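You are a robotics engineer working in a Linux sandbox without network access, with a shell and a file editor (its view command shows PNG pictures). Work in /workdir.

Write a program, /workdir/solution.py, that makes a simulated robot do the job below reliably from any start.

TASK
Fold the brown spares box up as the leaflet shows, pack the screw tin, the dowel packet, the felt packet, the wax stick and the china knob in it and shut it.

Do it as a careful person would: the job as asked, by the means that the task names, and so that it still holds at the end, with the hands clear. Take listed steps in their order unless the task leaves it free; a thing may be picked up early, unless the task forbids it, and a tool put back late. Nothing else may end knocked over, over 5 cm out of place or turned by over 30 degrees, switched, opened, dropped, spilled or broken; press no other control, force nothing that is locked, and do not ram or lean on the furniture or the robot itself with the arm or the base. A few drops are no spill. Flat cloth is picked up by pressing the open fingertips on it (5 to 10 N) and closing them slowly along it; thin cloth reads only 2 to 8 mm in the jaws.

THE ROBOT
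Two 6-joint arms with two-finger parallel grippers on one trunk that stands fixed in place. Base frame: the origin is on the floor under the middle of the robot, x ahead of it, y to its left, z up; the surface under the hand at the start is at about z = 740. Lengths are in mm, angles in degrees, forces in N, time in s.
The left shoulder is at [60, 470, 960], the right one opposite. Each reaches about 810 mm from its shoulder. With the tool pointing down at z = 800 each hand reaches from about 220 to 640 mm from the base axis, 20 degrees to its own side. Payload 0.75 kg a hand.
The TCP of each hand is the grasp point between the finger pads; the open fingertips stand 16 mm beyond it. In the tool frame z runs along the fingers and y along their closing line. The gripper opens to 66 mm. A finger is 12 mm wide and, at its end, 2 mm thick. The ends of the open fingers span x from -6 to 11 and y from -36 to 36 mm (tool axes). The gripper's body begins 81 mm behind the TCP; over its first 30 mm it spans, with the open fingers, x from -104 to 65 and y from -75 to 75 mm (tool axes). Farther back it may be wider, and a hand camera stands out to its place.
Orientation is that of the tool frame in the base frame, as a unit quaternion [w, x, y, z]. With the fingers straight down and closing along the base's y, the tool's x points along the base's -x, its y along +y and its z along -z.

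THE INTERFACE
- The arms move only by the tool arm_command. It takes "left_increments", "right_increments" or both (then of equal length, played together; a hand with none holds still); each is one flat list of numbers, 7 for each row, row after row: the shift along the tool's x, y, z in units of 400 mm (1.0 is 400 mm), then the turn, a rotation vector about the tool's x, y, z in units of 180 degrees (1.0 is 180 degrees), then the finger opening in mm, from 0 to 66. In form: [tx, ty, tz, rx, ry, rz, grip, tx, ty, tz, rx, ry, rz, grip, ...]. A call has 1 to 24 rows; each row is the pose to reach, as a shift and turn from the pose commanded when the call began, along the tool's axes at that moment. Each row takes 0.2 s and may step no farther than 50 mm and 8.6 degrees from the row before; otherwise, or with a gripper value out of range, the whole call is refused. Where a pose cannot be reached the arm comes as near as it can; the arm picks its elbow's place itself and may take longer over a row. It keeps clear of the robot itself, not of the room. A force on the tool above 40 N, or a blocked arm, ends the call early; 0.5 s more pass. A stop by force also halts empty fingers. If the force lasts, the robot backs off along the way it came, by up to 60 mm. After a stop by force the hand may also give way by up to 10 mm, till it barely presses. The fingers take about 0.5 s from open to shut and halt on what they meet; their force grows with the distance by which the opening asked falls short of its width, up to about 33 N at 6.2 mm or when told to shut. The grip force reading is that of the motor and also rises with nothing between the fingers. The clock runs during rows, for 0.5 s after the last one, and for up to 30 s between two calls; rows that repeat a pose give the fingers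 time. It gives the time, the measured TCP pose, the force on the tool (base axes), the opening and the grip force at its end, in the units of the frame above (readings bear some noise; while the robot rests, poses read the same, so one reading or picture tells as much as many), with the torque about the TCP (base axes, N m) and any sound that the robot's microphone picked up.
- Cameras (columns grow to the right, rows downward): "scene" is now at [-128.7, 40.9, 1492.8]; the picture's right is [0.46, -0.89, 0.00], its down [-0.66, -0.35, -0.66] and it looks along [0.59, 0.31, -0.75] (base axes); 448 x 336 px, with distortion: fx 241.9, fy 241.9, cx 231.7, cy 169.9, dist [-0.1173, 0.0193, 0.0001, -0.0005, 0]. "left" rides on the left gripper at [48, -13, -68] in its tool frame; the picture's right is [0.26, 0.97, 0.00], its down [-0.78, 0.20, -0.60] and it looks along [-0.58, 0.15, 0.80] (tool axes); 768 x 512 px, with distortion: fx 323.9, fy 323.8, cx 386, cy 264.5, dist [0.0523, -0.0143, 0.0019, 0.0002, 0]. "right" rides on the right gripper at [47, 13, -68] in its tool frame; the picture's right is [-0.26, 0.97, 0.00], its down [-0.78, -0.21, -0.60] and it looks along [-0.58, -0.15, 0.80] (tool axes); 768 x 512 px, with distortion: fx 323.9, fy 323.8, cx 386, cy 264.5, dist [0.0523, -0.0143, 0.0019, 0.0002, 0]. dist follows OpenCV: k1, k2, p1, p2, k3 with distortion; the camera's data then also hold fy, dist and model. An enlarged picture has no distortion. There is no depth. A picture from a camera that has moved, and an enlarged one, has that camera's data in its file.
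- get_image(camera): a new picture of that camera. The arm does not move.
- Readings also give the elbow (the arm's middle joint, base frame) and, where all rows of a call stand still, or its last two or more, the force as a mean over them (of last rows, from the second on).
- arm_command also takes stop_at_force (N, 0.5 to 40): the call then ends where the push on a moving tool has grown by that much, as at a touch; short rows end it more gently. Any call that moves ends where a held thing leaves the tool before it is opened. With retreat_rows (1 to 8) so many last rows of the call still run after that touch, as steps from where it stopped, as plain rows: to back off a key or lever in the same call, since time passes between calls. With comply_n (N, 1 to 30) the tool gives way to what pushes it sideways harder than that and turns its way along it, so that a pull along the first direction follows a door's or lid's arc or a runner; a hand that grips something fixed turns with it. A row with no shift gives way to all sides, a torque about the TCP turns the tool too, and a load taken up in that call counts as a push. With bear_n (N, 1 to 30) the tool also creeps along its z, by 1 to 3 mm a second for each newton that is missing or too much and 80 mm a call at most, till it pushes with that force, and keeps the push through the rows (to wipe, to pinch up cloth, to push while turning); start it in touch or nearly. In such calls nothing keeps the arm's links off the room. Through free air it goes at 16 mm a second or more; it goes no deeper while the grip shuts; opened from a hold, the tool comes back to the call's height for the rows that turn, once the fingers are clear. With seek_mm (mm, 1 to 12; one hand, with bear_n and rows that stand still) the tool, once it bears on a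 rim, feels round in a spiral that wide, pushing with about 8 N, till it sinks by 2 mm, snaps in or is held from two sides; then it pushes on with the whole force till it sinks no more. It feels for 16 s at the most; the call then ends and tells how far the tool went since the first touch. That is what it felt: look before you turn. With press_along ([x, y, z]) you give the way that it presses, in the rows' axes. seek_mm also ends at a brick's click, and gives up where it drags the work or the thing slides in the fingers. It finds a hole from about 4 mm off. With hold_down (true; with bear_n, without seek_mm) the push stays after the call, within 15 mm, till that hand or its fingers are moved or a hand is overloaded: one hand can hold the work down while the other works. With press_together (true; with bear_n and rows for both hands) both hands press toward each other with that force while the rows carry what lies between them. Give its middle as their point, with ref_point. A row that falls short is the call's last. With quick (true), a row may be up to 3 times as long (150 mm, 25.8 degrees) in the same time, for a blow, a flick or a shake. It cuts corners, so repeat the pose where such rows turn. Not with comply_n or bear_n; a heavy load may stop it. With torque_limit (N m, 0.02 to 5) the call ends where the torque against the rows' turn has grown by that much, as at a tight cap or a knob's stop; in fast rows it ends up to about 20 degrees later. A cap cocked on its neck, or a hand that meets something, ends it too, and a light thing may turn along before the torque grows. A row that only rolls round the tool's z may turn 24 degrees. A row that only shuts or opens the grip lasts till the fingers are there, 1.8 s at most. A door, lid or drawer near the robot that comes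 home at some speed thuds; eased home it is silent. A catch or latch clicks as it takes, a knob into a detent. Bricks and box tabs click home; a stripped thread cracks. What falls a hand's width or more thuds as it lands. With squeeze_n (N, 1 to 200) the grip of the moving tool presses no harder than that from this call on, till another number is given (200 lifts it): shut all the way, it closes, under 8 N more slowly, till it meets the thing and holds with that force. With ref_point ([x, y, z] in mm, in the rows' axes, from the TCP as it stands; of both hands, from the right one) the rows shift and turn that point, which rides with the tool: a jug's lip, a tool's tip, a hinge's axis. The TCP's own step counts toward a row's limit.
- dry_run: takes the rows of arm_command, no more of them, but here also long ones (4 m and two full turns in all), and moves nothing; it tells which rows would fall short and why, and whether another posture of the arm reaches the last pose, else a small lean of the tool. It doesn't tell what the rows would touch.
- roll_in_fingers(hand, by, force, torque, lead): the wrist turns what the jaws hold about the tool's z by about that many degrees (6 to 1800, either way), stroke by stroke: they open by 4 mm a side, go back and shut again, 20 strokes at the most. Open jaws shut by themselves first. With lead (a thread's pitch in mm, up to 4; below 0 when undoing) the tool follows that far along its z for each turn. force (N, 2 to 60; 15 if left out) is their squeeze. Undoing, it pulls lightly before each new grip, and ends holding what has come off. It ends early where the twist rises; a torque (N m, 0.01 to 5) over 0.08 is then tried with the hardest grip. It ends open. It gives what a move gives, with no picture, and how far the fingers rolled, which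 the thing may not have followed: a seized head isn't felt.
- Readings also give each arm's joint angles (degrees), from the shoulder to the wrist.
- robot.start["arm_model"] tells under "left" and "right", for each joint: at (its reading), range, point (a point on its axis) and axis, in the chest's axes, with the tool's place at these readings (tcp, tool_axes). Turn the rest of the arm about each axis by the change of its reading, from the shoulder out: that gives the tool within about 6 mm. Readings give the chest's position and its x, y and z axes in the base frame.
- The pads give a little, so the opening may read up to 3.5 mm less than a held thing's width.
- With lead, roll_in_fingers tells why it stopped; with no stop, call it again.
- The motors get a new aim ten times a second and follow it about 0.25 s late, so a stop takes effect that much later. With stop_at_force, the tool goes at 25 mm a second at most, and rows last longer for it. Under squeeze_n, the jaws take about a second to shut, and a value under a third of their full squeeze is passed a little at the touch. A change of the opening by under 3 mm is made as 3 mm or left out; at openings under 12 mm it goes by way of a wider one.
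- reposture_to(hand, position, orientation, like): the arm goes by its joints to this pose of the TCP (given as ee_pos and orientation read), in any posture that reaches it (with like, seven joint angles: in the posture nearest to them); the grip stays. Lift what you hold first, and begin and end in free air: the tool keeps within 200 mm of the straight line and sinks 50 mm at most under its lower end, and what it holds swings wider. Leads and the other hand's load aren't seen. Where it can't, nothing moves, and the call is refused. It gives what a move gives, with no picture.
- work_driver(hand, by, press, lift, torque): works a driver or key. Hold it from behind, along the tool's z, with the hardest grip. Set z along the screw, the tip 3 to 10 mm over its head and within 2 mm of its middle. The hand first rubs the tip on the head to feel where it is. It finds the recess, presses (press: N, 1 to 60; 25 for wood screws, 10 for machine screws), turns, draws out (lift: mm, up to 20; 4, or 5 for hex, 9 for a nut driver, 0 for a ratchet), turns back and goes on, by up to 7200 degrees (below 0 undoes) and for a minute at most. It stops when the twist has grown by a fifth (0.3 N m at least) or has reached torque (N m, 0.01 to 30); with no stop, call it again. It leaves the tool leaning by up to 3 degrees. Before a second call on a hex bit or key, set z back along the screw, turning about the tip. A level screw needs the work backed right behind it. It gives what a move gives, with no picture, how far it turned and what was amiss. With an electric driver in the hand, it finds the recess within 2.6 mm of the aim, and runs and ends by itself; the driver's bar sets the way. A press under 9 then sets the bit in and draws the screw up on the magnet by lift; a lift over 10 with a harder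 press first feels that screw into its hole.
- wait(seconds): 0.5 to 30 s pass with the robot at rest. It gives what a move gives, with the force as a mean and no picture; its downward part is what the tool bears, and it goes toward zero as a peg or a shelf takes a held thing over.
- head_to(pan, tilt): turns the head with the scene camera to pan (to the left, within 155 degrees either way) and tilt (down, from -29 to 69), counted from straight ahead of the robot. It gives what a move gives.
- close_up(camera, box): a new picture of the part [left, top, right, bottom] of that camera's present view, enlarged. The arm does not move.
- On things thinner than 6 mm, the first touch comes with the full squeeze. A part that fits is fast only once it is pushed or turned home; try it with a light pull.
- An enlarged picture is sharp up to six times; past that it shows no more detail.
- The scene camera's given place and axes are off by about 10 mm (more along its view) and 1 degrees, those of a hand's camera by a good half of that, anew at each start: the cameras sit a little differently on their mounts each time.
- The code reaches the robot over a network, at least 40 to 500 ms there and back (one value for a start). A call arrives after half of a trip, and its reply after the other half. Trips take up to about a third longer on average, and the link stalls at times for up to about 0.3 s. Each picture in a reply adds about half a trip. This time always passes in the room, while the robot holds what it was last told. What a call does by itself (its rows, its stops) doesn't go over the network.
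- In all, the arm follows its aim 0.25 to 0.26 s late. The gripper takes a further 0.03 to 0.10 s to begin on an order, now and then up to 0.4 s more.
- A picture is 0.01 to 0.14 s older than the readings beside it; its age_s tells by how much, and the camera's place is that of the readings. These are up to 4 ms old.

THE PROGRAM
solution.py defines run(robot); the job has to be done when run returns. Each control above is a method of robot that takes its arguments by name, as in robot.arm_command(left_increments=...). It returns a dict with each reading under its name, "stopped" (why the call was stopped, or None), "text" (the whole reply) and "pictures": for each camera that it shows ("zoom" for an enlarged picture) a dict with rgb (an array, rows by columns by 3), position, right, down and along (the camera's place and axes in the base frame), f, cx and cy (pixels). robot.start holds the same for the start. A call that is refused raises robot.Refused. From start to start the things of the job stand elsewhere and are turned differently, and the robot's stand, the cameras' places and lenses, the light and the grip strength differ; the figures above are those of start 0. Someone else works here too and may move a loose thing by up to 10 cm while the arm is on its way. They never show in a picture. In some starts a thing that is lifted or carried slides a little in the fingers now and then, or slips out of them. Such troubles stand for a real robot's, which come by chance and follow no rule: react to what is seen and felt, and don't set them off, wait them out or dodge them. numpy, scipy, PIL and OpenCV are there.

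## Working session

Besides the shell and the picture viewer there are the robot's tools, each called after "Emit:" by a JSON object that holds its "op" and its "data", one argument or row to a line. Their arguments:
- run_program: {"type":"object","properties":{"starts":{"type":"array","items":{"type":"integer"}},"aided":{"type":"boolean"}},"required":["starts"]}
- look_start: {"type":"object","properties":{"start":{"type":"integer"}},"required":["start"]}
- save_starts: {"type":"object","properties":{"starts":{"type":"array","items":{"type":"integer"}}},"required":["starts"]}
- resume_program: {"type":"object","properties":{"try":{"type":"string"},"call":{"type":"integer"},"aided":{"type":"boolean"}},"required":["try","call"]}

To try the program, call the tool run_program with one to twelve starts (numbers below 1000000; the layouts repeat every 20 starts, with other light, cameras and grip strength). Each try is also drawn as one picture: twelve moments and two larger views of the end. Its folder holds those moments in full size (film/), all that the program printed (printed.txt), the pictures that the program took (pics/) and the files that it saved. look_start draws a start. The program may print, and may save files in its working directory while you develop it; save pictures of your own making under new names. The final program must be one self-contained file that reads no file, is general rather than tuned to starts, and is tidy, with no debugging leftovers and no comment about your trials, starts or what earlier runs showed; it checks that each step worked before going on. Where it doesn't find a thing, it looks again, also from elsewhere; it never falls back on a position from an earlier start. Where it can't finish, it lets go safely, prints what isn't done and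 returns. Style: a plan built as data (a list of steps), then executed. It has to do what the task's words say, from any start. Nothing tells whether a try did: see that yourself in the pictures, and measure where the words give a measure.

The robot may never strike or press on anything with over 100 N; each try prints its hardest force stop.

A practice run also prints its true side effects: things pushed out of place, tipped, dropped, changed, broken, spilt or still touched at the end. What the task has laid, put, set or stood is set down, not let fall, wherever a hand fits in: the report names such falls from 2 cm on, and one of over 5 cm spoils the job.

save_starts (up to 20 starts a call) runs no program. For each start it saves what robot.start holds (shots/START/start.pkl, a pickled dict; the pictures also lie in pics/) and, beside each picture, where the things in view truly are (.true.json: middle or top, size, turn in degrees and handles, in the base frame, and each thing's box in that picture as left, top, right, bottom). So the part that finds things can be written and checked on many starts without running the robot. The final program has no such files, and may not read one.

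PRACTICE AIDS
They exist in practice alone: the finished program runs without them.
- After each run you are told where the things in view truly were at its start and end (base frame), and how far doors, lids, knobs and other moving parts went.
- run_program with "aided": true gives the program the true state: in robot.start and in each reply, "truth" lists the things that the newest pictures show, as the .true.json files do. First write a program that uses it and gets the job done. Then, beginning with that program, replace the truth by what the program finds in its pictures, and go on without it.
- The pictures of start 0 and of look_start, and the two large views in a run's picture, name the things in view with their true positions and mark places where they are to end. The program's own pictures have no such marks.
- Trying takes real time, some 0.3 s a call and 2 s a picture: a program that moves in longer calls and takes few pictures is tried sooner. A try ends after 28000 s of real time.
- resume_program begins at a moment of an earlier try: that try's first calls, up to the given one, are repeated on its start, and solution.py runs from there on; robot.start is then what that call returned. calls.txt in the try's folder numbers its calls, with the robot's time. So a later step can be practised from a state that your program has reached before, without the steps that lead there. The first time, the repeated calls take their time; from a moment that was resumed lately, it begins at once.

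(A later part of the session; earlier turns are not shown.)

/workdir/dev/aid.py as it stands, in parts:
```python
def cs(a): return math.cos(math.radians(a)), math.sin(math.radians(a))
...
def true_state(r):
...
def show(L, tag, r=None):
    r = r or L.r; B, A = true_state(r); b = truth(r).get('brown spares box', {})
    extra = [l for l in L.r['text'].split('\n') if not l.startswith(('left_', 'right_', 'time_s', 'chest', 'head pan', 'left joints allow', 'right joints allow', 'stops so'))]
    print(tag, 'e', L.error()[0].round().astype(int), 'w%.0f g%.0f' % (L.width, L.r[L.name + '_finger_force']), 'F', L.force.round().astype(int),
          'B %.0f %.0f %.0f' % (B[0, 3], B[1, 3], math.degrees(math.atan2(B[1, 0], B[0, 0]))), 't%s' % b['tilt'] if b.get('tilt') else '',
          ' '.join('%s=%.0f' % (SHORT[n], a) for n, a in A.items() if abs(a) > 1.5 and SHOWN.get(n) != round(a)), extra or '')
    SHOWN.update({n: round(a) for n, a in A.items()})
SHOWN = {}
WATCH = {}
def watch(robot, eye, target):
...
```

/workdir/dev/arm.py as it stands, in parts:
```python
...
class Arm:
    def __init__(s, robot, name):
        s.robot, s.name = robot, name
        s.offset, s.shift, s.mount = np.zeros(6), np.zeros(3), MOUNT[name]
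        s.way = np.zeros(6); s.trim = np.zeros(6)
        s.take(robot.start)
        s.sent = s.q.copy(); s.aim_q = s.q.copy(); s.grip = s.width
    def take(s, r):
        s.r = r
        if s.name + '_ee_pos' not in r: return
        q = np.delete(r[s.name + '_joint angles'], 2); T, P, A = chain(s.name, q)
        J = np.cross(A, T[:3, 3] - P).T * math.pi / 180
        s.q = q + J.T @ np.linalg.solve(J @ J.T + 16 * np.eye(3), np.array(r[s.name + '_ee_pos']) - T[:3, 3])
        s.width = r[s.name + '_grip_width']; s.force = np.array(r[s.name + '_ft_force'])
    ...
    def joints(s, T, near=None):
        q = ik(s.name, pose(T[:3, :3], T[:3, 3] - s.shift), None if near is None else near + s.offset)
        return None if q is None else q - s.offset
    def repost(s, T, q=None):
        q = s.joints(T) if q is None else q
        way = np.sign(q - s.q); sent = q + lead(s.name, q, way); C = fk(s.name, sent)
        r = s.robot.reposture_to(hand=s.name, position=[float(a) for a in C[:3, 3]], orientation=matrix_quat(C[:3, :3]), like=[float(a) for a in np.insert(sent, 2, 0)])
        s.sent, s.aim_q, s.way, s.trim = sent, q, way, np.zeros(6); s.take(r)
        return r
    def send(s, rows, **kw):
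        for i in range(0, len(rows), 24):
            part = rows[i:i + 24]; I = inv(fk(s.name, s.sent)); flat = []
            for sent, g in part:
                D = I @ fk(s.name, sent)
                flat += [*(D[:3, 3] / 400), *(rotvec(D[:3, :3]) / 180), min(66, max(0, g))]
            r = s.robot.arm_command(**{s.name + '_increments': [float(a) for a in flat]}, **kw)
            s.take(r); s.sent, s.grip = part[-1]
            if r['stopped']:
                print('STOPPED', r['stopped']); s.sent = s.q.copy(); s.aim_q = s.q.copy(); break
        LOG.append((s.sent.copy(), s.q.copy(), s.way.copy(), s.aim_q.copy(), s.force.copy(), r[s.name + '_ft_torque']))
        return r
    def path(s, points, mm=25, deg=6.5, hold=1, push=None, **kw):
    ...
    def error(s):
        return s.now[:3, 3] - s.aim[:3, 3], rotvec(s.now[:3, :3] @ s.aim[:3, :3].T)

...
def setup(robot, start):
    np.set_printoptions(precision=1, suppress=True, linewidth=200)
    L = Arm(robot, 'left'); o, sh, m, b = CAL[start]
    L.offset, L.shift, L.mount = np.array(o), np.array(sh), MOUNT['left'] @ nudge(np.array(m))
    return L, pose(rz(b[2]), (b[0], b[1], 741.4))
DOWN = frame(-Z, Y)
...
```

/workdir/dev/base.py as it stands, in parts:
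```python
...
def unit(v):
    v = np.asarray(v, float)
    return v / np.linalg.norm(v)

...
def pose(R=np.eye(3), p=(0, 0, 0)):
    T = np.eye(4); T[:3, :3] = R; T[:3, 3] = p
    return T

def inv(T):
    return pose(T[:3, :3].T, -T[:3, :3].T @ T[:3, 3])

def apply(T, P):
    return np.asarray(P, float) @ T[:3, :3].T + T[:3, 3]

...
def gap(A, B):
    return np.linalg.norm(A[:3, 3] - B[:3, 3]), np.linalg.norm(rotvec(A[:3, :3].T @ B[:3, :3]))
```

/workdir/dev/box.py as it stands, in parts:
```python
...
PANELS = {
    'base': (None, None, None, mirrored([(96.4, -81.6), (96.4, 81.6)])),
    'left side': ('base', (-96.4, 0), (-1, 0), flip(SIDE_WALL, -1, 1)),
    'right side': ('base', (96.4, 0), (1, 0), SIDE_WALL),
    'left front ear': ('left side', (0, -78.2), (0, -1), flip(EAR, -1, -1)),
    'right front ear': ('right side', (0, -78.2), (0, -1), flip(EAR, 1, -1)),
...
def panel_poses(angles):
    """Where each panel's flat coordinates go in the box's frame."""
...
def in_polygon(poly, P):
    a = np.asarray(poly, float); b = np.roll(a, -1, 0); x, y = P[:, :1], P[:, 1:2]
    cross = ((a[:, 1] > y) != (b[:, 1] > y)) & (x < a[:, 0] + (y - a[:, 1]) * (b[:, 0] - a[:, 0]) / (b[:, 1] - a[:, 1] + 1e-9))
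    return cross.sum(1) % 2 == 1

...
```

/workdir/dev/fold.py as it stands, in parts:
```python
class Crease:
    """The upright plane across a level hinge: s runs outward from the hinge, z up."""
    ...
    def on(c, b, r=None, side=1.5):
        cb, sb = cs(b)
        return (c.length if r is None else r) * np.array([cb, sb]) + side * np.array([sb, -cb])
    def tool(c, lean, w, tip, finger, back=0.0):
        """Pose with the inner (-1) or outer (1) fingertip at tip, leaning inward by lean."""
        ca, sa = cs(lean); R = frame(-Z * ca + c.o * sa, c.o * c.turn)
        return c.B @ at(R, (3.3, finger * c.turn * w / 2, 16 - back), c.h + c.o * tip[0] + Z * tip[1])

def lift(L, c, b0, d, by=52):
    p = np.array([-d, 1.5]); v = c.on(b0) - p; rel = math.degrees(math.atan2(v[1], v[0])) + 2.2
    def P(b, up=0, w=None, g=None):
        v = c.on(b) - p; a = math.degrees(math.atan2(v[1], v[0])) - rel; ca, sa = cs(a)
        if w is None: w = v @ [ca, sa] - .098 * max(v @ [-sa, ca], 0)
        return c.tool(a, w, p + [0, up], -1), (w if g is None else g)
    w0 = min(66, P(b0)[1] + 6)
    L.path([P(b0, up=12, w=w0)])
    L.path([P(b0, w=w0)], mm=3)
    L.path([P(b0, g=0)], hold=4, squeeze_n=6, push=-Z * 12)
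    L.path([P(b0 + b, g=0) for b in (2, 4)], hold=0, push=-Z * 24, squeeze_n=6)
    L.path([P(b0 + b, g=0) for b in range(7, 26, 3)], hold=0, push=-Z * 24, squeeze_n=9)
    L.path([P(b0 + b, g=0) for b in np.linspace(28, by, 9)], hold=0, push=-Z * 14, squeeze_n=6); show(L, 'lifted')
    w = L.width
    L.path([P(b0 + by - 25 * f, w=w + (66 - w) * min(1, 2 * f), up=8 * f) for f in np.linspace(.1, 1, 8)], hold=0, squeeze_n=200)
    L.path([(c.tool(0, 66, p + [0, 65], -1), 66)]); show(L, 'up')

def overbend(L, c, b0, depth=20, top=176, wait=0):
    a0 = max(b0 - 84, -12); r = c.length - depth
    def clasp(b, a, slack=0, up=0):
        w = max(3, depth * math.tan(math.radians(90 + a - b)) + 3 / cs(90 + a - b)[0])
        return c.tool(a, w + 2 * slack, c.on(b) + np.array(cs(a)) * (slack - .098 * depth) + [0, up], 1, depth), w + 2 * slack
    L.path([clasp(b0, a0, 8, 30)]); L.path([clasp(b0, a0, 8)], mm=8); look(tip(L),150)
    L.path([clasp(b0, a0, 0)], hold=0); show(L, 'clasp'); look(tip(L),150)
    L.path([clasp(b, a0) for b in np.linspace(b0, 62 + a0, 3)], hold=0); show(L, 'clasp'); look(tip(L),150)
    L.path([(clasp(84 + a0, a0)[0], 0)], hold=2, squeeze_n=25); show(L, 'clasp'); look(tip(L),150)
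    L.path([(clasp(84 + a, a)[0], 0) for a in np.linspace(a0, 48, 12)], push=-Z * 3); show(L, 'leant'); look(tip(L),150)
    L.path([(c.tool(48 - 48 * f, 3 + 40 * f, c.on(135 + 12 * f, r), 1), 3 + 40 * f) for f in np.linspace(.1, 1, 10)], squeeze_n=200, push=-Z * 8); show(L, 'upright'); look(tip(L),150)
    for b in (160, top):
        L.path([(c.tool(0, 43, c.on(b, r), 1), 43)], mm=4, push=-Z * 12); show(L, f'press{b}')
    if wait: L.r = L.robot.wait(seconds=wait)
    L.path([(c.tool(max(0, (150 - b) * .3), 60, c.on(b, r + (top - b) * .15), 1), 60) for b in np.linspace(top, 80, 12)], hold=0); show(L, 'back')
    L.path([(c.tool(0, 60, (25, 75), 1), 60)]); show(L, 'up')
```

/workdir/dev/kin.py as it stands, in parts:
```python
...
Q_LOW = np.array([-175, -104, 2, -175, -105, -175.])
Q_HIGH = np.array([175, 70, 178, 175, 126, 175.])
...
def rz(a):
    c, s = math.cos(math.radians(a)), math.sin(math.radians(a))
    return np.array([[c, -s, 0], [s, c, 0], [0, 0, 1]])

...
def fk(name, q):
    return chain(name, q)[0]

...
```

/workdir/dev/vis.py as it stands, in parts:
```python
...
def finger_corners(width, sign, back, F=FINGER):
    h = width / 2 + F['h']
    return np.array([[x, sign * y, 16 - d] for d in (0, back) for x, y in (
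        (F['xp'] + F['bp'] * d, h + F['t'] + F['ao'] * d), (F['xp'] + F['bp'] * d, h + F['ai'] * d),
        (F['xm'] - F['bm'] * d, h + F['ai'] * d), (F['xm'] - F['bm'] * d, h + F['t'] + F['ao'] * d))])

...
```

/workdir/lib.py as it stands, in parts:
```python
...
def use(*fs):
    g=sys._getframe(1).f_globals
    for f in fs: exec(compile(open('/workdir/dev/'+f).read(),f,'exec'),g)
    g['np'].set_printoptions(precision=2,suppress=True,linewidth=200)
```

View /workdir/start0/pics/000_scene.png

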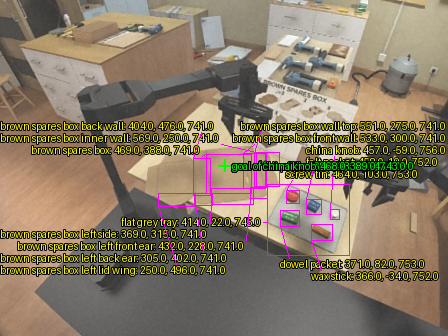

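```bash
cd /workdir; python3 - <<'E'
s=open('dev/fold.py').read()
s=s[:s.index('def overbend')]
s+='''
def squeeze_plan(c, b0, d, top, most=46):
    """(angle, lean, opening) while the outer finger folds the flap toward the inner one, which stands d inside the crease."""
    p = np.array([-d, 1.5]); h = (c.on(b0) - p)[1]; out = []
    for b in np.arange(b0, top + .1, 1.0):
        v = c.on(b) - p; a = math.degrees(math.atan2(v[1], v[0]) - math.asin(min(1, h / np.linalg.norm(v))))
        if out and b > 90 + out[-1][1] - 20: a = out[-1][1] + .6
        if a > most and 90 + most - b > 42: break
        a = min(a, most); ca, sa = cs(a); cb, sb = cs(b)
        if b < 90 + a + 5: w = v @ [ca, sa] - .098 * (v @ [-sa, ca])
        else: w = ((c.on(b, 0) - p) @ [sb, -cb]) / (ca * sb - sa * cb)
        if b > 100 and (c.on(b, side=-1.5) - p) @ [ca, sa] < -.098 * (v @ [-sa, ca]) - 1: break
        out.append((b, a, w))
    return np.array(out)

def thin(plan, deg=4, mm=3.2):
    keep = [plan[0]]
    for row in plan[1:]:
        if abs(row[1] - keep[-1][1]) >= deg or abs(row[2] - keep[-1][2]) >= mm: keep.append(row)
    return np.array(keep + [plan[-1]])

def squeeze(L, c, b0, top=176, most=46, wait=0, press=22):
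    e = c.on(b0); d = min(66 + .098 * e[1] - 5 - e[0], c.length + 3); p = np.array([-d, 1.5])
    plan = thin(squeeze_plan(c, b0, d, top, most)); print('d %.0f' % d, plan[-1])
    L.path([(c.tool(-1, 66, p + [0, e[1] + 12], -1), 66)])
    L.path([c.tool(-1, 66, p + [0, 8], -1)], mm=10, hold=0); L.path([c.tool(-1, 66, p, -1)], mm=3)
    L.path([c.tool(-1, 66, p, -1)], push=-Z * press)
    for part, f in ((plan[plan[:, 0] < 100], 9), (plan[plan[:, 0] >= 100], 25)):
        if len(part): L.path([(c.tool(a, w, p, -1), max(0, w - 3)) for b, a, w in part], push=-Z * press, squeeze_n=f); show(L, 'sq%.0f w%.0f' % (part[-1][0], part[-1][2]))
    if wait: L.take(L.robot.wait(seconds=wait))
    b, a, w = plan[-1]
    L.path([(c.tool(a, x, p, -1), x) for x in np.linspace(w, 66, 8)], hold=0, push=-Z * 8, squeeze_n=200)
    L.path([(c.tool(a * .3, 66, p + [0, 15], -1), 66), (c.tool(0, 66, p + [0, 70], -1), 66)]); show(L, 'up')
'''
open('dev/fold.py','w').write(s)
E
cat > dev/e1.py <<'E'
def run(robot):
    L,B=setup(robot,1)
    def C():
        B,A=true_state(L.r); return Crease(B,(-96.4,0),(-1,0),55.3,1),A['left side']
    robot.get_image(camera='scene'); L.r=robot.wait(seconds=.5)
    c,b=C(); L.repost(c.tool(0,66,(-8,70),-1))
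    squeeze(L,*C())
    squeeze(L,*C())
    squeeze(L,*C(),wait=20)
E
./b.sh base.py kin.py vis.py box.py arm.py aid.py fold.py e1.py; python3 - <<'E'
from lib import *; use('base.py','kin.py','vis.py','box.py','arm.py','aid.py','fold.py')
c=Crease(np.eye(4),(-96.4,0),(-1,0),55.3,1)
for b0 in (22,28,35,80):
    e=c.on(b0); d=min(66+.098*e[1]-5-e[0],58)
    print(b0,round(d),thin(squeeze_plan(c,b0,d,176))[::3].round().astype(int).tolist())
E
```

```text
22 11 [[22, 0, 61], [37, 12, 60], [52, 25, 58], [67, 38, 55]]
28 14 [[28, 0, 61], [46, 14, 59], [64, 28, 55], [79, 40, 52]]
35 18 [[35, 0, 61], [53, 13, 57], [71, 26, 53], [89, 39, 47], [105, 46, 38], [117, 46, 27], [129, 46, 16], [141, 46, 12]]
80 55 [[80, 0, 61], [101, 13, 53], [118, 23, 50], [137, 34, 39], [151, 43, 28], [163, 46, 18], [174, 46, 7]]
```

Emit:
{"op": "resume_program", "data": {
  "try": "024_start1",
  "call": 17,
  "aided": true
}}

```text
start 1: the program ran to its end; ended at 102 s after 27 calls; force stops 3, the hardest at 57 N; side effects: none; picture: runs/026_start1/film.png
truly, at the start (base frame, mm): brown spares box middle [451.0, 396.0, 741.0], turned 6.0 degrees; screw tin middle [453.0, 96.0, 753.0], turned -96.0 degrees; brown spares box inside top [451.0, 397.0, 743.0], turned 6.0 degrees; dowel packet middle [359.0, 80.0, 753.0], turned -90.0 degrees; felt packet middle [442.0, 12.0, 752.0], turned -104.0 degrees; wax stick middle [347.0, -35.0, 752.0], turned -101.0 degrees; china knob middle [437.0, -66.0, 756.0], turned -96.0 degrees; flat grey tray middle [399.0, 18.0, 745.0], turned -96.0 degrees; brown spares box inner wall middle [469.0, 226.0, 741.0], turned to -0.0 degrees (shut 90.0, open 0.0); brown spares box left front ear middle [339.0, 276.0, 741.0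], turned to -0.0 degrees (shut 90.0, open 0.0); brown spares box wall top middle [466.0, 256.0, 741.0], turned to -0.0 degrees (shut 90.0, open 0.0); brown spares box left side middle [328.0, 383.0, 741.0], turned to 0.0 degrees (shut 90.0, open 0.0); brown spares box front wall middle [463.0, 287.0, 741.0], turned to -0.0 degrees (shut 90.0, open 0.0); brown spares box left back ear middle [317.0, 490.0, 741.0], turned to 0.0 degrees (shut 90.0, open 0.0)
truly, at the end (base frame, mm): brown spares box middle [485.0, 401.0, 742.0], turned 7.0 degrees; screw tin middle [453.0, 96.0, 753.0], turned -96.0 degrees; brown spares box inside top [485.0, 402.0, 743.0], turned 7.0 degrees; dowel packet middle [359.0, 80.0, 753.0], turned -90.0 degrees; felt packet middle [442.0, 12.0, 752.0], turned -104.0 degrees; wax stick middle [347.0, -35.0, 752.0], turned -101.0 degrees; china knob middle [437.0, -66.0, 756.0], turned -96.0 degrees; brown spares box left side middle [367.0, 387.0, 758.0], turned to 35.5 degrees (shut 90.0, open 0.0); brown spares box left back ear middle [355.0, 493.0, 757.0], turned to 0.1 degrees (shut 90.0, open 0.0); brown spares box left front ear middle [380.0, 280.0, 757.0], turned to 0.1 degrees (shut 90.0, open 0.0); brown spares box back wall middle [473.0, 509.0, 741.0], turned to -0.0 degrees (shut 90.0, open 0.0); brown spares box front wall middle [498.0, 292.0, 742.0], turned to 0.1 degrees (shut 90.0, open 0.0); brown spares box wall top middle [502.0, 261.0, 742.0], turned to -0.0 degrees (shut 90.0, open 0.0); brown spares box inner wall middle [505.0, 231.0, 742.0], turned to -0.0 degrees (shut 90.0, open 0.0); brown spares box left lid wing middle [348.0, 602.0, 742.0], turned to 0.8 degrees (shut 90.0, open 0.0); brown spares box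 lid middle [461.0, 612.0, 741.0], turned to -0.0 degrees (shut 90.0, open 0.0)
truly, parts that move: brown spares box inner wall turns from 90 (shut) to 0 (open) degrees: -0 at the start, -0 to -0 on the way, -0 at the end; brown spares box left front ear turns from 90 (shut) to 0 (open) degrees: -0 at the start, -9.2 to 0.1 on the way, 0.1 at the end; brown spares box wall top turns from 90 (shut) to 0 (open) degrees: -0 at the start, -0 to -0 on the way, -0 at the end; brown spares box left side turns from 90 (shut) to 0 (open) degrees: 0 at the start, 0 to 139.3 on the way, 35.5 at the end; brown spares box front wall turns from 90 (shut) to 0 (open) degrees: -0 at the start, -0 to 0.4 on the way, 0.1 at the end; brown spares box left back ear turns from 90 (shut) to 0 (open) degrees: 0 at the start, -9.1 to 0.1 on the way, 0.1 at the end; brown spares box back wall turns from 90 (shut) to 0 (open) degrees: -0 at the start, -0 to -0 on the way, -0 at the end; brown spares box left lid wing turns from 90 (shut) to 0 (open) degrees: 0.1 at the start, 0.1 to 0.8 on the way, 0.8 at the end
d 18 [151.   46.    9.1]
sq95 w45 e [0 1 0] w41 g0 F [-2 -1 21] B 462 396 6  ls=98 
sq151 w9 e [-5  0  1] w8 g11 F [-11   0  28] B 462 396 6  ls=139 lfe=-9 lbe=-9 
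up e [ 0  0 -1] w66 g0 F [2 0 0] B 467 396 6  ls=74 
d 50 [173.3  46.    7.3]
STOPPED stopped in row 5 (left hand): the force on the tool passed its limit at 48 N (the readings are from after the stop); the commanded pose is now the measured one
STOPPED stopped in row 8 (left hand): the force on the tool passed its limit at 48 N (the readings are from after the stop); the commanded pose is now the measured one
STOPPED stopped in row 3 (left hand): the force on the tool passed its limit at 57 N (the readings are from after the stop); the commanded pose is now the measured one
sq95 w53 e [-5  2  0] w50 g0 F [-11   1  20] B 470 396 6  ls=32 
sq173 w7 e [-3  1 -1] w1 g0 F [-11  -1  16] B 472 396 6   
up e [4 0 5] w66 g0 F [ 4  0 -1] B 471 396 6   
d 16 [92.4 45.3 46.5]
sq92 w46 e [ 0  0 -1] w41 g0 F [-8  0 16] B 483 401 7  ls=36 
up e [3 0 4] w66 g0 F [2 0 0] B 485 401 7
```

```bash
cd /workdir; python3 - <<'E'
s=open('dev/fold.py').read()
a=s.index("    L.path([(c.tool(-1, 66, p + [0, e[1] + 12]"); b=s.index("    L.path([c.tool(-1, 66, p, -1)], push")
s=s[:a]+'''    L.path([(c.tool(-1, 66, (e[0] + 8 - 66, e[1] + 12), -1), 66)])
    L.path([c.tool(-1, 66, (e[0] + 8 - 66, e[1] - 8), -1), c.tool(-1, 66, p + [0, 8], -1)], mm=10, hold=0); L.path([c.tool(-1, 66, p, -1)], mm=3)
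'''+s[b:]
s=s.replace("(c.tool(0, 66, p + [0, 70], -1), 66)]); show(L, 'up')\n","(c.tool(0, 66, (-40, 70), -1), 66)]); show(L, 'up')\n")
open('dev/fold.py','w').write(s)
E
cat > dev/e1.py <<'E'
def run(robot):
    L,B=setup(robot,1)
    def C():
        B,A=true_state(L.r); return Crease(B,(-96.4,0),(-1,0),55.3,1),A['left side']
    robot.get_image(camera='scene'); L.r=robot.wait(seconds=.5)
    c,b=C(); L.repost(c.tool(0,66,(-8,70),-1))
    squeeze(L,*C())
    squeeze(L,*C(),top=145,wait=25)
    squeeze(L,*C())
    c,b=C()
    L.path([(c.tool(0,20,(-35,70),1),20),c.tool(0,20,(-35,45),1)])
    c,b=C()
    for x in (110,):
        pass
    L.path([c.tool(0,20,c.on(b,45,-3.5),1) for b in np.linspace(b,45,10)]+[c.tool(0,20,c.on(b,45,-1.5)+[25,0],1) for b in (40,35,25)],push=-Z*3); show(L,'flat')
    L.path([c.tool(0,20,(30,70),1)]); show(L,'up')
E
./b.sh base.py kin.py vis.py box.py arm.py aid.py fold.py e1.py
```

```text
(no output)
```

Emit:
{"op": "resume_program", "data": {
  "try": "024_start1",
  "call": 17,
  "aided": true
}}

```text
start 1: the program ran to its end; ended at 113 s after 31 calls; force stops 1, the hardest at 40 N; side effects: none; picture: runs/027_start1/film.png
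truly, at the start (base frame, mm): brown spares box middle [451.0, 396.0, 741.0], turned 6.0 degrees; screw tin middle [453.0, 96.0, 753.0], turned -96.0 degrees; brown spares box inside top [451.0, 397.0, 743.0], turned 6.0 degrees; dowel packet middle [359.0, 80.0, 753.0], turned -90.0 degrees; felt packet middle [442.0, 12.0, 752.0], turned -104.0 degrees; wax stick middle [347.0, -35.0, 752.0], turned -101.0 degrees; china knob middle [437.0, -66.0, 756.0], turned -96.0 degrees; flat grey tray middle [399.0, 18.0, 745.0], turned -96.0 degrees; brown spares box inner wall middle [469.0, 226.0, 741.0], turned to -0.0 degrees (shut 90.0, open 0.0); brown spares box left front ear middle [339.0, 276.0, 741.0], turned to -0.0 degrees (shut 90.0, open 0.0); brown spares box wall top middle [466.0, 256.0, 741.0], turned to -0.0 degrees (shut 90.0, open 0.0); brown spares box left side middle [328.0, 383.0, 741.0], turned to 0.0 degrees (shut 90.0, open 0.0); brown spares box front wall middle [463.0, 287.0, 741.0], turned to -0.0 degrees (shut 90.0, open 0.0); brown spares box left back ear middle [317.0, 490.0, 741.0], turned to 0.0 degrees (shut 90.0, open 0.0)
truly, at the end (base frame, mm): brown spares box middle [443.0, 385.0, 742.0], turned 3.0 degrees; screw tin middle [453.0, 96.0, 753.0], turned -96.0 degrees; brown spares box inside top [443.0, 387.0, 743.0], turned 3.0 degrees; dowel packet middle [359.0, 80.0, 753.0], turned -90.0 degrees; felt packet middle [442.0, 12.0, 752.0], turned -104.0 degrees; wax stick middle [347.0, -35.0, 752.0], turned -101.0 degrees; china knob middle [437.0, -66.0, 756.0], turned -96.0 degrees; brown spares box left side middle [337.0, 380.0, 768.0], turned to 70.4 degrees (shut 90.0, open 0.0); brown spares box left back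 ear middle [327.0, 487.0, 766.0], turned to -10.1 degrees (shut 90.0, open 0.0); brown spares box left front ear middle [338.0, 273.0, 766.0], turned to -10.0 degrees (shut 90.0, open 0.0); brown spares box back wall middle [437.0, 495.0, 742.0], turned to -0.0 degrees (shut 90.0, open 0.0); brown spares box front wall middle [449.0, 276.0, 742.0], turned to 0.0 degrees (shut 90.0, open 0.0); brown spares box wall top middle [450.0, 245.0, 742.0], turned to 0.0 degrees (shut 90.0, open 0.0); brown spares box inner wall middle [452.0, 215.0, 742.0], turned to 0.0 degrees (shut 90.0, open 0.0); brown spares box right side middle [567.0, 392.0, 742.0], turned to 0.1 degrees (shut 90.0, open 0.0); brown spares box right front ear middle [572.0, 284.0, 742.0], turned to 0.2 degrees (shut 90.0, open 0.0)
truly, parts that move: brown spares box inner wall turns from 90 (shut) to 0 (open) degrees: -0 at the start, -0 to -0 on the way, 0 at the end; brown spares box left front ear turns from 90 (shut) to 0 (open) degrees: -0 at the start, -36.8 to -0 on the way, -10 at the end; brown spares box wall top turns from 90 (shut) to 0 (open) degrees: -0 at the start, -0 to -0 on the way, 0 at the end; brown spares box left side turns from 90 (shut) to 0 (open) degrees: 0 at the start, 0 to 150.3 on the way, 70.4 at the end; brown spares box front wall turns from 90 (shut) to 0 (open) degrees: -0 at the start, -0 to 0.2 on the way, 0 at the end; brown spares box left back ear turns from 90 (shut) to 0 (open) degrees: 0 at the start, -37.1 to 0 on the way, -10.1 at the end; brown spares box back wall turns from 90 (shut) to 0 (open) degrees: -0 at the start, -0 to -0 on the way, -0 at the end; brown spares box left lid wing turns from 90 (shut) to 0 (open) degrees: 0.1 at the start, 0.1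 to 0.1 on the way, 0.1 at the end
d 18 [151.   46.    9.1]
sq95 w45 e [-3  1 -1] w39 g0 F [-7 -1 21] B 462 396 6  ls=98 
sq151 w9 e [-6  1 -1] w6 g12 F [-14   0  27] B 462 396 6  ls=139 lfe=-8 lbe=-8 
up e [ 0 -1  0] w66 g0 F [ 4 -2 -1] B 469 396 6  ls=73 
d 49 [144.3  42.6  29.4]
sq94 w53 e [-1  1  0] w51 g2 F [-4  0 18] B 467 396 6  ls=102 
sq144 w29 e [-4  0  0] w27 g4 F [-12   0  24] B 467 396 6  ls=143 lfe=-17 lbe=-17 
up e [ 0  0 -1] w66 g0 F [ 3  0 -2] B 471 396 5  ls=87 lfe=-12 lbe=-12 
d 58 [175.7  46.    5.7]
sq94 w55 e [-3  1  0] w60 g8 F [-4  0 17] B 470 395 5  ls=105 
STOPPED stopped in row 17 (left hand): the force on the tool passed its limit at 40 N (the readings are from after the stop); the commanded pose is now the measured one
sq176 w6 e [0 0 0] w5 g6 F [-1  1 11] B 489 397 7  ls=150 lfe=-37 lbe=-37 ['stopped in row 17 (left hand): the force on the tool passed its limit at 40 N (the readings are from after the stop); the commanded pose is now the measured one']
up e [4 0 4] w66 g0 F [3 0 0] B 491 398 7  ls=88 lfe=-13 lbe=-14 
flat e [5 1 2] w20 g0 F [3 1 3] B 445 386 3  ls=53 lfe=-5 lbe=-5 
up e [ 4 -2  4] w20 g0 F [-1  0 -3] B 443 385 3  ls=70 lfe=-10 lbe=-10
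```

```bash
cd /workdir; python3 - <<'E'
s=open('dev/fold.py').read()
s=s.replace("    if wait: L.take(L.robot.wait(seconds=wait))\n","""    for i in range(int(math.ceil(wait / 30))): L.take(L.robot.wait(seconds=min(30, wait - 30 * i)))
    if wait: show(L, 'held%d' % wait)
""")
open('dev/fold.py','w').write(s)
E
cat > dev/e1.py <<'E'
def run(robot):
    L,B=setup(robot,1)
    def C():
        B,A=true_state(L.r); return Crease(B,(-96.4,0),(-1,0),55.3,1),A['left side']
    robot.get_image(camera='scene'); L.r=robot.wait(seconds=.5)
    c,b=C(); L.repost(c.tool(0,66,(-8,70),-1))
    for w in (0,0,5,15,30,90,240): squeeze(L,*C(),top=118,wait=w)
E
./b.sh base.py kin.py vis.py box.py arm.py aid.py fold.py e1.py
```

```text
(no output)
```

Emit:
{"op": "resume_program", "data": {
  "try": "024_start1",
  "call": 17,
  "aided": true
}}

```text
start 1: the program ran to its end; ended at 517 s after 73 calls; force stops 0; side effects: none; picture: runs/028_start1/film.png
truly, at the start (base frame, mm): brown spares box middle [451.0, 396.0, 741.0], turned 6.0 degrees; screw tin middle [453.0, 96.0, 753.0], turned -96.0 degrees; brown spares box inside top [451.0, 397.0, 743.0], turned 6.0 degrees; dowel packet middle [359.0, 80.0, 753.0], turned -90.0 degrees; felt packet middle [442.0, 12.0, 752.0], turned -104.0 degrees; wax stick middle [347.0, -35.0, 752.0], turned -101.0 degrees; china knob middle [437.0, -66.0, 756.0], turned -96.0 degrees; flat grey tray middle [399.0, 18.0, 745.0], turned -96.0 degrees; brown spares box inner wall middle [469.0, 226.0, 741.0], turned to -0.0 degrees (shut 90.0, open 0.0); brown spares box left front ear middle [339.0, 276.0, 741.0], turned to -0.0 degrees (shut 90.0, open 0.0); brown spares box wall top middle [466.0,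 256.0, 741.0], turned to -0.0 degrees (shut 90.0, open 0.0); brown spares box left side middle [328.0, 383.0, 741.0], turned to 0.0 degrees (shut 90.0, open 0.0); brown spares box front wall middle [463.0, 287.0, 741.0], turned to -0.0 degrees (shut 90.0, open 0.0); brown spares box left back ear middle [317.0, 490.0, 741.0], turned to 0.0 degrees (shut 90.0, open 0.0)
truly, at the end (base frame, mm): brown spares box middle [478.0, 396.0, 742.0], turned 6.0 degrees; screw tin middle [453.0, 96.0, 753.0], turned -96.0 degrees; brown spares box inside top [478.0, 398.0, 743.0], turned 6.0 degrees; dowel packet middle [359.0, 80.0, 753.0], turned -90.0 degrees; felt packet middle [442.0, 12.0, 752.0], turned -104.0 degrees; wax stick middle [347.0, -35.0, 752.0], turned -101.0 degrees; china knob middle [437.0, -66.0, 756.0], turned -96.0 degrees; brown spares box left side middle [377.0, 386.0, 769.0], turned to 79.3 degrees (shut 90.0, open 0.0); brown spares box left back ear middle [366.0, 493.0, 769.0], turned to 0.0 degrees (shut 90.0, open 0.0); brown spares box left front ear middle [387.0, 279.0, 769.0], turned to 0.0 degrees (shut 90.0, open 0.0); brown spares box back wall middle [467.0, 505.0, 742.0], turned to -0.0 degrees (shut 90.0, open 0.0); brown spares box front wall middle [489.0, 288.0, 742.0], turned to 0.0 degrees (shut 90.0, open 0.0); brown spares box wall top middle [492.0, 257.0, 742.0], turned to -0.0 degrees (shut 90.0, open 0.0); brown spares box inner wall middle [495.0, 227.0, 742.0], turned to -0.0 degrees (shut 90.0, open 0.0); brown spares box left lid wing middle [344.0, 601.0, 742.0], turned to 0.0 degrees (shut 90.0, open 0.0); brown spares box right side middle [601.0, 409.0, 742.0], turned to 0.0 degrees (shut 90.0, open 0.0)
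truly, parts that move: brown spares box inner wall turns from 90 (shut) to 0 (open) degrees: -0 at the start, -0 to -0 on the way, -0 at the end; brown spares box left front ear turns from 90 (shut) to 0 (open) degrees: -0 at the start, -0 to -0 on the way, 0 at the end; brown spares box wall top turns from 90 (shut) to 0 (open) degrees: -0 at the start, -0 to -0 on the way, -0 at the end; brown spares box left side turns from 90 (shut) to 0 (open) degrees: 0 at the start, 0 to 133.5 on the way, 79.3 at the end; brown spares box front wall turns from 90 (shut) to 0 (open) degrees: -0 at the start, -0 to -0 on the way, 0 at the end; brown spares box left back ear turns from 90 (shut) to 0 (open) degrees: 0 at the start, 0 to 0 on the way, 0 at the end; brown spares box back wall turns from 90 (shut) to 0 (open) degrees: -0 at the start, -0 to -0 on the way, -0 at the end; brown spares box left lid wing turns from 90 (shut) to 0 (open) degrees: 0.1 at the start, 0 to 0.1 on the way, 0 at the end
d 18 [118.   46.   26.1]
sq95 w45 e [ 1  0 -1] w40 g0 F [-2  0 19] B 462 396 6  ls=100 
sq118 w26 e [-2  0 -1] w21 g0 F [-5 -1 21] B 462 396 6  ls=122 
up e [0 0 1] w66 g0 F [ 3 -1 -1] B 464 396 6  ls=62 
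d 39 [117.4  30.6  33.9]
sq95 w46 e [0 1 0] w43 g0 F [-1 -1 18] B 462 396 6  ls=100 
sq117 w34 e [-1  1  0] w31 g0 F [-5 -1 22] B 462 396 6  ls=129 
up e [ 1  0 -1] w66 g0 F [ 2 -1 -1] B 465 396 6  ls=68 
d 44 [117.7  29.5  37.2]
sq97 w49 e [-1  1  0] w46 g0 F [-3  0 17] B 463 396 6  ls=101 
sq118 w37 e [-3  1  0] w34 g0 F [-6  0 21] B 463 396 6  ls=127 
held5 e [-2  1  0] w34 g0 F [-6 -1 22] B 463 396 6   
up e [0 1 0] w66 g0 F [ 3  0 -2] B 466 396 6  ls=74 
d 49 [117.8  26.4  40.5]
sq95 w53 e [-1  1  0] w50 g2 F [-2  0 17] B 464 396 6  ls=102 
sq118 w40 e [-2  1  0] w37 g0 F [-6  0 21] B 464 396 6  ls=133 
held15 e [-1  1 -1] w37 g0 F [-4  0 23] B 464 396 6   
up e [1 0 1] w66 g0 F [ 3 -1 -1] B 467 396 6  ls=79 
d 55 [117.3  22.8  43.7]
sq93 w56 e [-1  1  0] w55 g5 F [-2  0 16] B 466 396 6  ls=102 
sq117 w44 e [-3  0  0] w40 g0 F [-5 -1 20] B 466 396 6  ls=133 
held30 e [-2  1  0] w40 g0 F [-4 -1 21] B 467 396 6   
up e [1 1 0] w66 g0 F [ 3 -1 -1] B 470 396 6  ls=79 
d 55 [117.3  22.8  43.7]
sq93 w56 e [0 1 0] w56 g6 F [-2  0 17] B 468 396 6  ls=106 
sq117 w44 e [-3  1  0] w40 g0 F [-5  0 21] B 469 396 6  ls=132 
held90 e [-1  1  0] w40 g0 F [-2  0 22] B 471 396 6   
up e [2 1 1] w66 g0 F [ 3 -2  0] B 474 396 6  ls=79 
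d 55 [117.3  22.8  43.7]
sq93 w56 e [-1  1  0] w56 g6 F [-3  1 17] B 472 396 6  ls=104 
sq117 w44 e [-3  1  0] w40 g0 F [-5  0 19] B 473 396 6  ls=134 
held240 e [-1  1  0] w40 g0 F [-1  0 19] B 475 396 6   
up e [2 0 1] w66 g0 F [ 4  0 -1] B 478 396 6  ls=79
```

```bash
cd /workdir; python3 - <<'E'
s=open('dev/fold.py').read()
s+='''
def pin_tool(B, P, o, lean, w, turn):
    return Crease(B, P, unit(o), 0, turn).tool(lean, w, (0, 1.5), -1)

def ear_plan(B, name, A, turn, top, lean=5):
    side, (_, v0), (_, sv), poly = PANELS[name]; su = np.sign(poly[0][0]); e0 = A[name]
    H = np.array([su * 96.4, v0]); S = inv(B @ panel_poses(A)[side])
    polar = lambda r, e: H + r * np.array([-su * cs(e)[1], sv * cs(e)[0]])
    P = polar(73, min(e0 + 45, 100)); out = []
    for phi in np.arange(e0 - 16, 170, 2.0):
        o = polar(40, phi) - P; w = np.linalg.norm(o) / cs(lean)[0]
        if w > 66 and out and phi > e0 + 40: break
        w = min(w, 66); T = pin_tool(B, P, o, lean, w, turn)
        F = apply(S @ T, np.concatenate([finger_corners(w, turn, d)[4:] for d in range(2, 56, 3)]))
        r = np.hypot(F[:, 2], F[:, 1] - v0); e = np.degrees(np.arctan2(F[:, 2], sv * (F[:, 1] - v0)) + 1.4 / r)
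        e = e[in_polygon(poly, np.column_stack([F[:, 0], v0 + sv * r]))].max()
        out.append((T, w, e))
        if e >= top: break
    return P, out

def ear(L, B, name, A, turn, top=148, wait=5, press=18):
    P, plan = ear_plan(B, name, A, turn, top); keep = [plan[0]]
    for row in plan[1:]:
        if abs(row[1] - keep[-1][1]) >= 3.1 or gap(row[0], keep[-1][0])[1] > 5: keep.append(row)
    keep.append(plan[-1]); T, w, e = plan[0]; o = T[:3, 1] * turn * [1, 1, 0]
    mv = lambda T, d: pose(T[:3, :3], T[:3, 3] + d)
    travel(L, mv(T, Z * 70 + o * 9), w)
    L.path([mv(T, Z * 40 + o * 9), mv(T, Z * 8)], mm=10, hold=0); L.path([T], mm=3)
    L.path([T], push=-Z * press)
    L.path([(T, w) for T, w, e in keep], push=-Z * press)
    if wait: L.take(L.robot.wait(seconds=wait))
    show(L, 'ear%.0f' % plan[-1][2])
    T, w, e = plan[-1]; back = [(T, w) for T, w, e in keep[::-1] if e > .6 * plan[-1][2] - 15]
    L.path(back, push=-Z * 8, hold=0)
    L.path([mv(back[-1][0], Z * 75)]); show(L, 'up')

def travel(L, T, w=66, height=850):
    q = L.joints(T)
    if gap(L.aim, T)[1] > 60 or gap(L.aim, T)[0] > 60:
        up = lambda T: pose(T[:3, :3], (*T[:2, 3], max(T[2, 3], height)))
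        L.path([(up(L.aim), w)], hold=0); L.repost(up(T))
    L.path([(T, w)])

def turn_for(L, poses):
    """The way round of the hand that keeps the wrist farthest from its limits."""
    def room(turn):
        qs = [L.joints(T) for T in poses(turn)]
        return -999 if any(q is None for q in qs) else min(np.minimum(q - Q_LOW, Q_HIGH - q)[[3, 5]].min() for q in qs)
    return max((1, -1), key=room)
'''
s=s.replace("    L.path([P(b0, up=12, w=w0)])\n","    travel(L, P(b0, up=70, w=w0)[0], w0); L.path([P(b0, up=12, w=w0)])\n")
s=s.replace("    L.path([(c.tool(-1, 66, (e[0] + 8 - 66, e[1] + 12), -1), 66)])\n","    travel(L, c.tool(-1, 66, (e[0] + 8 - 66, max(70, e[1] + 12)), -1))\n")
s=s.replace("; print('d %.0f' % d, plan[-1])","").replace("; show(L, 'sq%.0f w%.0f' % (part[-1][0], part[-1][2]))","").replace("    if wait: show(L, 'held%d' % wait)\n","    show(L, 'sq%.0f' % plan[-1][0])\n")
open('dev/fold.py','w').write(s)
s=open('dev/arm.py').read()
s=s.replace("print('STOPPED', r['stopped']); s.sent = s.q.copy(); s.aim_q = s.q.copy(); break","print('STOPPED', r['stopped'][:90]); s.sent = s.q.copy(); s.aim_q = s.q.copy(); s.lost = True; break")
s=s.replace("s.way = np.zeros(6); s.trim = np.zeros(6)\n","s.way = np.zeros(6); s.trim = np.zeros(6); s.lost = False\n")
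s=s.replace("way, np.zeros(6); s.take(r)","way, np.zeros(6); s.take(r); s.lost = False")
open('dev/arm.py','w').write(s)
s=open('dev/fold.py').read()
s=s.replace("gap(L.aim, T)[0] > 60:","gap(L.aim, T)[0] > 60 or L.lost:")
open('dev/fold.py','w').write(s)
s=open('dev/aid.py').read()
s=s.replace("'stops so'))]","'stops so', 'stopped'))]")
s=s[:s.index('WATCH = {}')]+'''
def state(L):
    L.robot.get_image(camera='left'); r1 = L.robot.wait(seconds=.5); true_state(r1)
    L.robot.get_image(camera='scene'); L.take(L.robot.wait(seconds=.5)); r = dict(truth=r1['truth'] + L.r['truth'])
    return true_state(r)
def crease(L, name, B):
    parent, point, way, poly = PANELS[name]; poly = np.array(poly)
    length = ((poly - point) @ way).max()
    if 'wing' in name: point = (point[0], 222)
    c = Crease(B, point, way, length, 1)
    def poses(turn):
        c.turn = turn; return [c.tool(a, 60, (-10, 0), -1) for a in (0, 25, 50)]
    c.turn = turn_for(L, poses)
    return c
def raise_flap(L, name, top=146, goal=80, wait=6):
    for i in range(6):
        B, A = state(L); b = A[name]; c = crease(L, name, B)
        if b >= goal: break
        if b < 12: lift(L, c, b, 63.3 - c.length)
        else: squeeze(L, c, b, top, wait=wait)
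def fold_ear(L, name, goal=86):
    for i in range(3):
        B, A = state(L)
        if A[name] >= goal: break
        ear(L, B, name, A, turn_for(L, lambda t: [p[0] for p in ear_plan(B, name, A, t, 148)[1]]))
'''
open('dev/aid.py','w').write(s)
E
cat > dev/e1.py <<'E'
def run(robot):
    L,B=setup(robot,1)
    L.repost(pose(DOWN,(430,400,900)))
    raise_flap(L,'left side'); raise_flap(L,'right side')
    fold_ear(L,'left front ear')
E
./b.sh base.py kin.py vis.py box.py arm.py aid.py fold.py e1.py; python3 - <<'E'
from lib import *; use('base.py','kin.py','vis.py','box.py','arm.py','aid.py','fold.py')
B=pose(rz(6),(451,396,741.5))
for e0 in (0,75):
    A={'left side':85,'left front ear':e0}
    P,plan=ear_plan(B,'left front ear',A,1,148); print(P,[(round(w),round(e)) for T,w,e in plan[::4]+plan[-1:]])
E
```

```text
[ -44.78 -129.82] [(64, -4), (59, 12), (53, 29), (48, 43), (43, 54), (39, 65), (35, 78), (33, 88), (33, 96), (35, 97), (38, 99), (42, 101), (46, 108), (52, 119), (57, 128), (63, 134), (66, 138)]
[-24.51 -65.52] [(50, 82), (45, 95), (41, 108), (37, 116), (34, 130), (33, 140), (34, 146), (36, 148), (36, 148)]
```

Emit:
{"op": "run_program", "data": {
  "starts": [1],
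  "aided": true
}}

```text
start 1: the program crashed; ended at 164 s after 100 calls; force stops 1, the hardest at 40 N; side effects: spares is still touched; picture: runs/029_start1/film.png
truly, at the start (base frame, mm): brown spares box middle [451.0, 396.0, 741.0], turned 6.0 degrees; screw tin middle [453.0, 96.0, 753.0], turned -96.0 degrees; brown spares box inside top [451.0, 397.0, 743.0], turned 6.0 degrees; dowel packet middle [359.0, 80.0, 753.0], turned -90.0 degrees; felt packet middle [442.0, 12.0, 752.0], turned -104.0 degrees; wax stick middle [347.0, -35.0, 752.0], turned -101.0 degrees; china knob middle [437.0, -66.0, 756.0], turned -96.0 degrees; flat grey tray middle [399.0, 18.0, 745.0], turned -96.0 degrees; brown spares box inner wall middle [469.0, 226.0, 741.0], turned to -0.0 degrees (shut 90.0, open 0.0); brown spares box left front ear middle [339.0, 276.0, 741.0], turned to -0.0 degrees (shut 90.0, open 0.0); brown spares box wall top middle [466.0, 256.0, 741.0], turned to -0.0 degrees (shut 90.0, open 0.0); brown spares box left side middle [328.0, 383.0, 741.0], turned to 0.0 degrees (shut 90.0, open 0.0); brown spares box front wall middle [463.0, 287.0, 741.0], turned to -0.0 degrees (shut 90.0, open 0.0); brown spares box left back ear middle [317.0, 490.0, 741.0], turned to 0.0 degrees (shut 90.0, open 0.0)
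truly, at the end (base frame, mm): brown spares box middle [446.0, 402.0, 741.0], turned 6.0 degrees; screw tin middle [453.0, 96.0, 753.0], turned -96.0 degrees; brown spares box inside top [445.0, 403.0, 743.0], turned 6.0 degrees; dowel packet middle [359.0, 80.0, 753.0], turned -90.0 degrees; felt packet middle [442.0, 12.0, 752.0], turned -104.0 degrees; wax stick middle [347.0, -35.0, 752.0], turned -101.0 degrees; china knob middle [437.0, -66.0, 756.0], turned -96.0 degrees; brown spares box right side middle [562.0, 414.0, 760.0], turned to 42.7 degrees (shut 90.0, open 0.0); brown spares box right front ear middle [573.0, 307.0, 760.0], turned to 0.0 degrees (shut 90.0, open 0.0); brown spares box front wall middle [457.0, 293.0, 742.0], turned to 0.0 degrees (shut 90.0, open 0.0); brown spares box back wall middle [434.0, 510.0, 741.0], turned to 0.0 degrees (shut 90.0, open 0.0); brown spares box wall top middle [460.0, 262.0, 742.0], turned to -0.0 degrees (shut 90.0, open 0.0); brown spares box inner wall middle [463.0, 232.0, 742.0], turned to 0.0 degrees (shut 90.0, open 0.0); brown spares box left side middle [347.0, 391.0, 769.0], turned to 84.6 degrees (shut 90.0, open 0.0); brown spares box right lid wing middle [536.0, 629.0, 742.0], turned to 0.0 degrees (shut 90.0, open 0.0); brown spares box left front ear middle [354.0, 284.0, 768.0], turned to -8.4 degrees (shut 90.0, open 0.0)
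truly, parts that move: brown spares box inner wall turns from 90 (shut) to 0 (open) degrees: -0 at the start, -0 to -0 on the way, 0 at the end; brown spares box left front ear turns from 90 (shut) to 0 (open) degrees: -0 at the start, -21.3 to -0 on the way, -8.4 at the end; brown spares box wall top turns from 90 (shut) to 0 (open) degrees: -0 at the start, -0 to -0 on the way, -0 at the end; brown spares box left side turns from 90 (shut) to 0 (open) degrees: 0 at the start, 0 to 144 on the way, 84.6 at the end; brown spares box front wall turns from 90 (shut) to 0 (open) degrees: -0 at the start, -0 to 0.1 on the way, 0 at the end; brown spares box left back ear turns from 90 (shut) to 0 (open) degrees: 0 at the start, -21.3 to 0 on the way, -8.3 at the end; brown spares box back wall turns from 90 (shut) to 0 (open) degrees: -0 at the start, -0 to 0.1 on the way, 0 at the end; brown spares box right side turns from 90 (shut) to 0 (open) degrees: 0 at the start, 0 to 84.1 on the way, 42.7 at the end
lifted e [-4  0  0] w55 g4 F [-7 -1 16] B 451 395 6  ls=50 
up e [0 1 0] w65 g0 F [ 3 -1 -1] B 458 397 7  ls=20 
sq73 e [-3  0 -1] w50 g0 F [-6 -2 24] B 459 397 7  ls=71 
up e [1 0 1] w66 g0 F [ 3 -1 -1] B 462 398 7  ls=39 
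STOPPED stopped in row 11 (left hand): the force on the tool passed its limit at 40 N (the reading
sq146 e [0 0 0] w11 g9 F [ 0 -1 -1] B 459 398 7  ls=136 lfe=-4 lbe=-4 
up e [ 4 -1  8] w66 g0 F [ 3  0 -2] B 467 399 7  ls=79 
sq145 e [-4  1  0] w29 g2 F [-10  -1  24] B 467 399 7  ls=144 lfe=-21 lbe=-21 
up e [0 0 1] w66 g0 F [ 3 -1 -1] B 471 399 7  ls=85 lfe=-8 lbe=-8 
lifted e [ -9  -1 -14] w0 g16 F [-1  0  0] B 477 399 8  rs=11 
up e [1 0 0] w64 g0 F [-4  1  0] B 467 400 7   
lifted e [-1  0 -1] w50 g6 F [ 5  0 10] B 461 400 7  rs=59 
up e [ 0 -1  0] w65 g0 F [-5  0  0] B 458 401 7  rs=26 
STOPPED stopped in row 13 (left hand): the held thing left the tool; the commanded pose is now the
sq82 e [0 0 0] w48 g1 F [0 0 0] B 446 401 6  rs=67 
Traceback (most recent call last):
  File "solution.py", line 527, in run
    raise_flap(L,'left side'); raise_flap(L,'right side')
                               ~~~~~~~~~~^^^^^^^^^^^^^^^^
  File "solution.py", line 405, in raise_flap
    else: squeeze(L, c, b, top, wait=wait)
          ~~~~~~~^^^^^^^^^^^^^^^^^^^^^^^^^
  File "solution.py", line 474, in squeeze
    L.path([(c.tool(a * .3, 66, p + [0, 15], -1), 66), (c.tool(0, 66, (-40, 70), -1), 66)]); show(L, 'up')
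    ~~~~~~^^^^^^^^^^^^^^^^^^^^^^^^^^^^^^^^^^^^^^^^^^^^^^^^^^^^^^^^^^^^^^^^^^^^^^^^^^^^^^^^^
  File "solution.py", line 328, in path
    return s.send(rows + [rows[-1]] * hold, **kw)
           ~~~~~~^^^^^^^^^^^^^^^^^^^^^^^^^^^^^^^^
  File "solution.py", line 310, in send
    r = s.robot.arm_command(**{s.name + '_increments': [float(a) for a in flat]}, **kw)
Refused: row 2 steps farther than a row can; nothing moved
```

```bash
cd /workdir; python3 - <<'E'
s=open('dev/arm.py').read()
a=s.index("    def send(s, rows"); b=s.index("        for i in range(0, len(rows), 24)")
s=s[:b]+'''        fine = []; q0, g0 = s.sent, s.grip
        for q, g in rows:
            d, a = gap(fk(s.name, q0), fk(s.name, q)); n = max(1, math.ceil(d / 45), math.ceil(a / 8))
            fine += [(q0 + (q - q0) * k / n, g0 + (g - g0) * k / n) for k in range(1, n + 1)]; q0, g0 = q, g
        rows = fine
'''+s[b:]
open('dev/arm.py','w').write(s)
E
cat > dev/e1.py <<'E'
def run(robot):
    L,B=setup(robot,1)
    L.repost(pose(DOWN,(430,400,900)))
    for name in ('left side','right side','inner wall','lid flap'):
      B,A=state(L); c=crease(L,name,B); out=[]
      for a in (-1,22,45):
        travel(L,c.tool(a,60,(-10,20),-1),60)
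        L.path([c.tool(a,60,(-10,8),-1)],mm=3); e0=L.error()[0]; F0=L.force.copy()
        L.path([c.tool(a,60,(-10,-3),-1)],mm=1); p1=apply(inv(B)@L.now,(3.3,-c.turn*31,16))[2]; F1=L.force.copy()
        L.path([c.tool(a,60,(-10,1.5),-1)],push=-Z*22); p2=apply(inv(B)@L.now,(3.3,-c.turn*31,16))[2]; F2=L.force.copy()
        print(name,c.turn,a,'e',e0,'F0',F0.round(),'z %.1f'%p1,F1.round(),'z %.1f'%p2,F2.round(),L.error()[0],L.q.round())
        L.path([c.tool(a,60,(-10,20),-1)])
E
./b.sh base.py kin.py vis.py box.py arm.py aid.py fold.py e1.py
```

```text
(no output)
```

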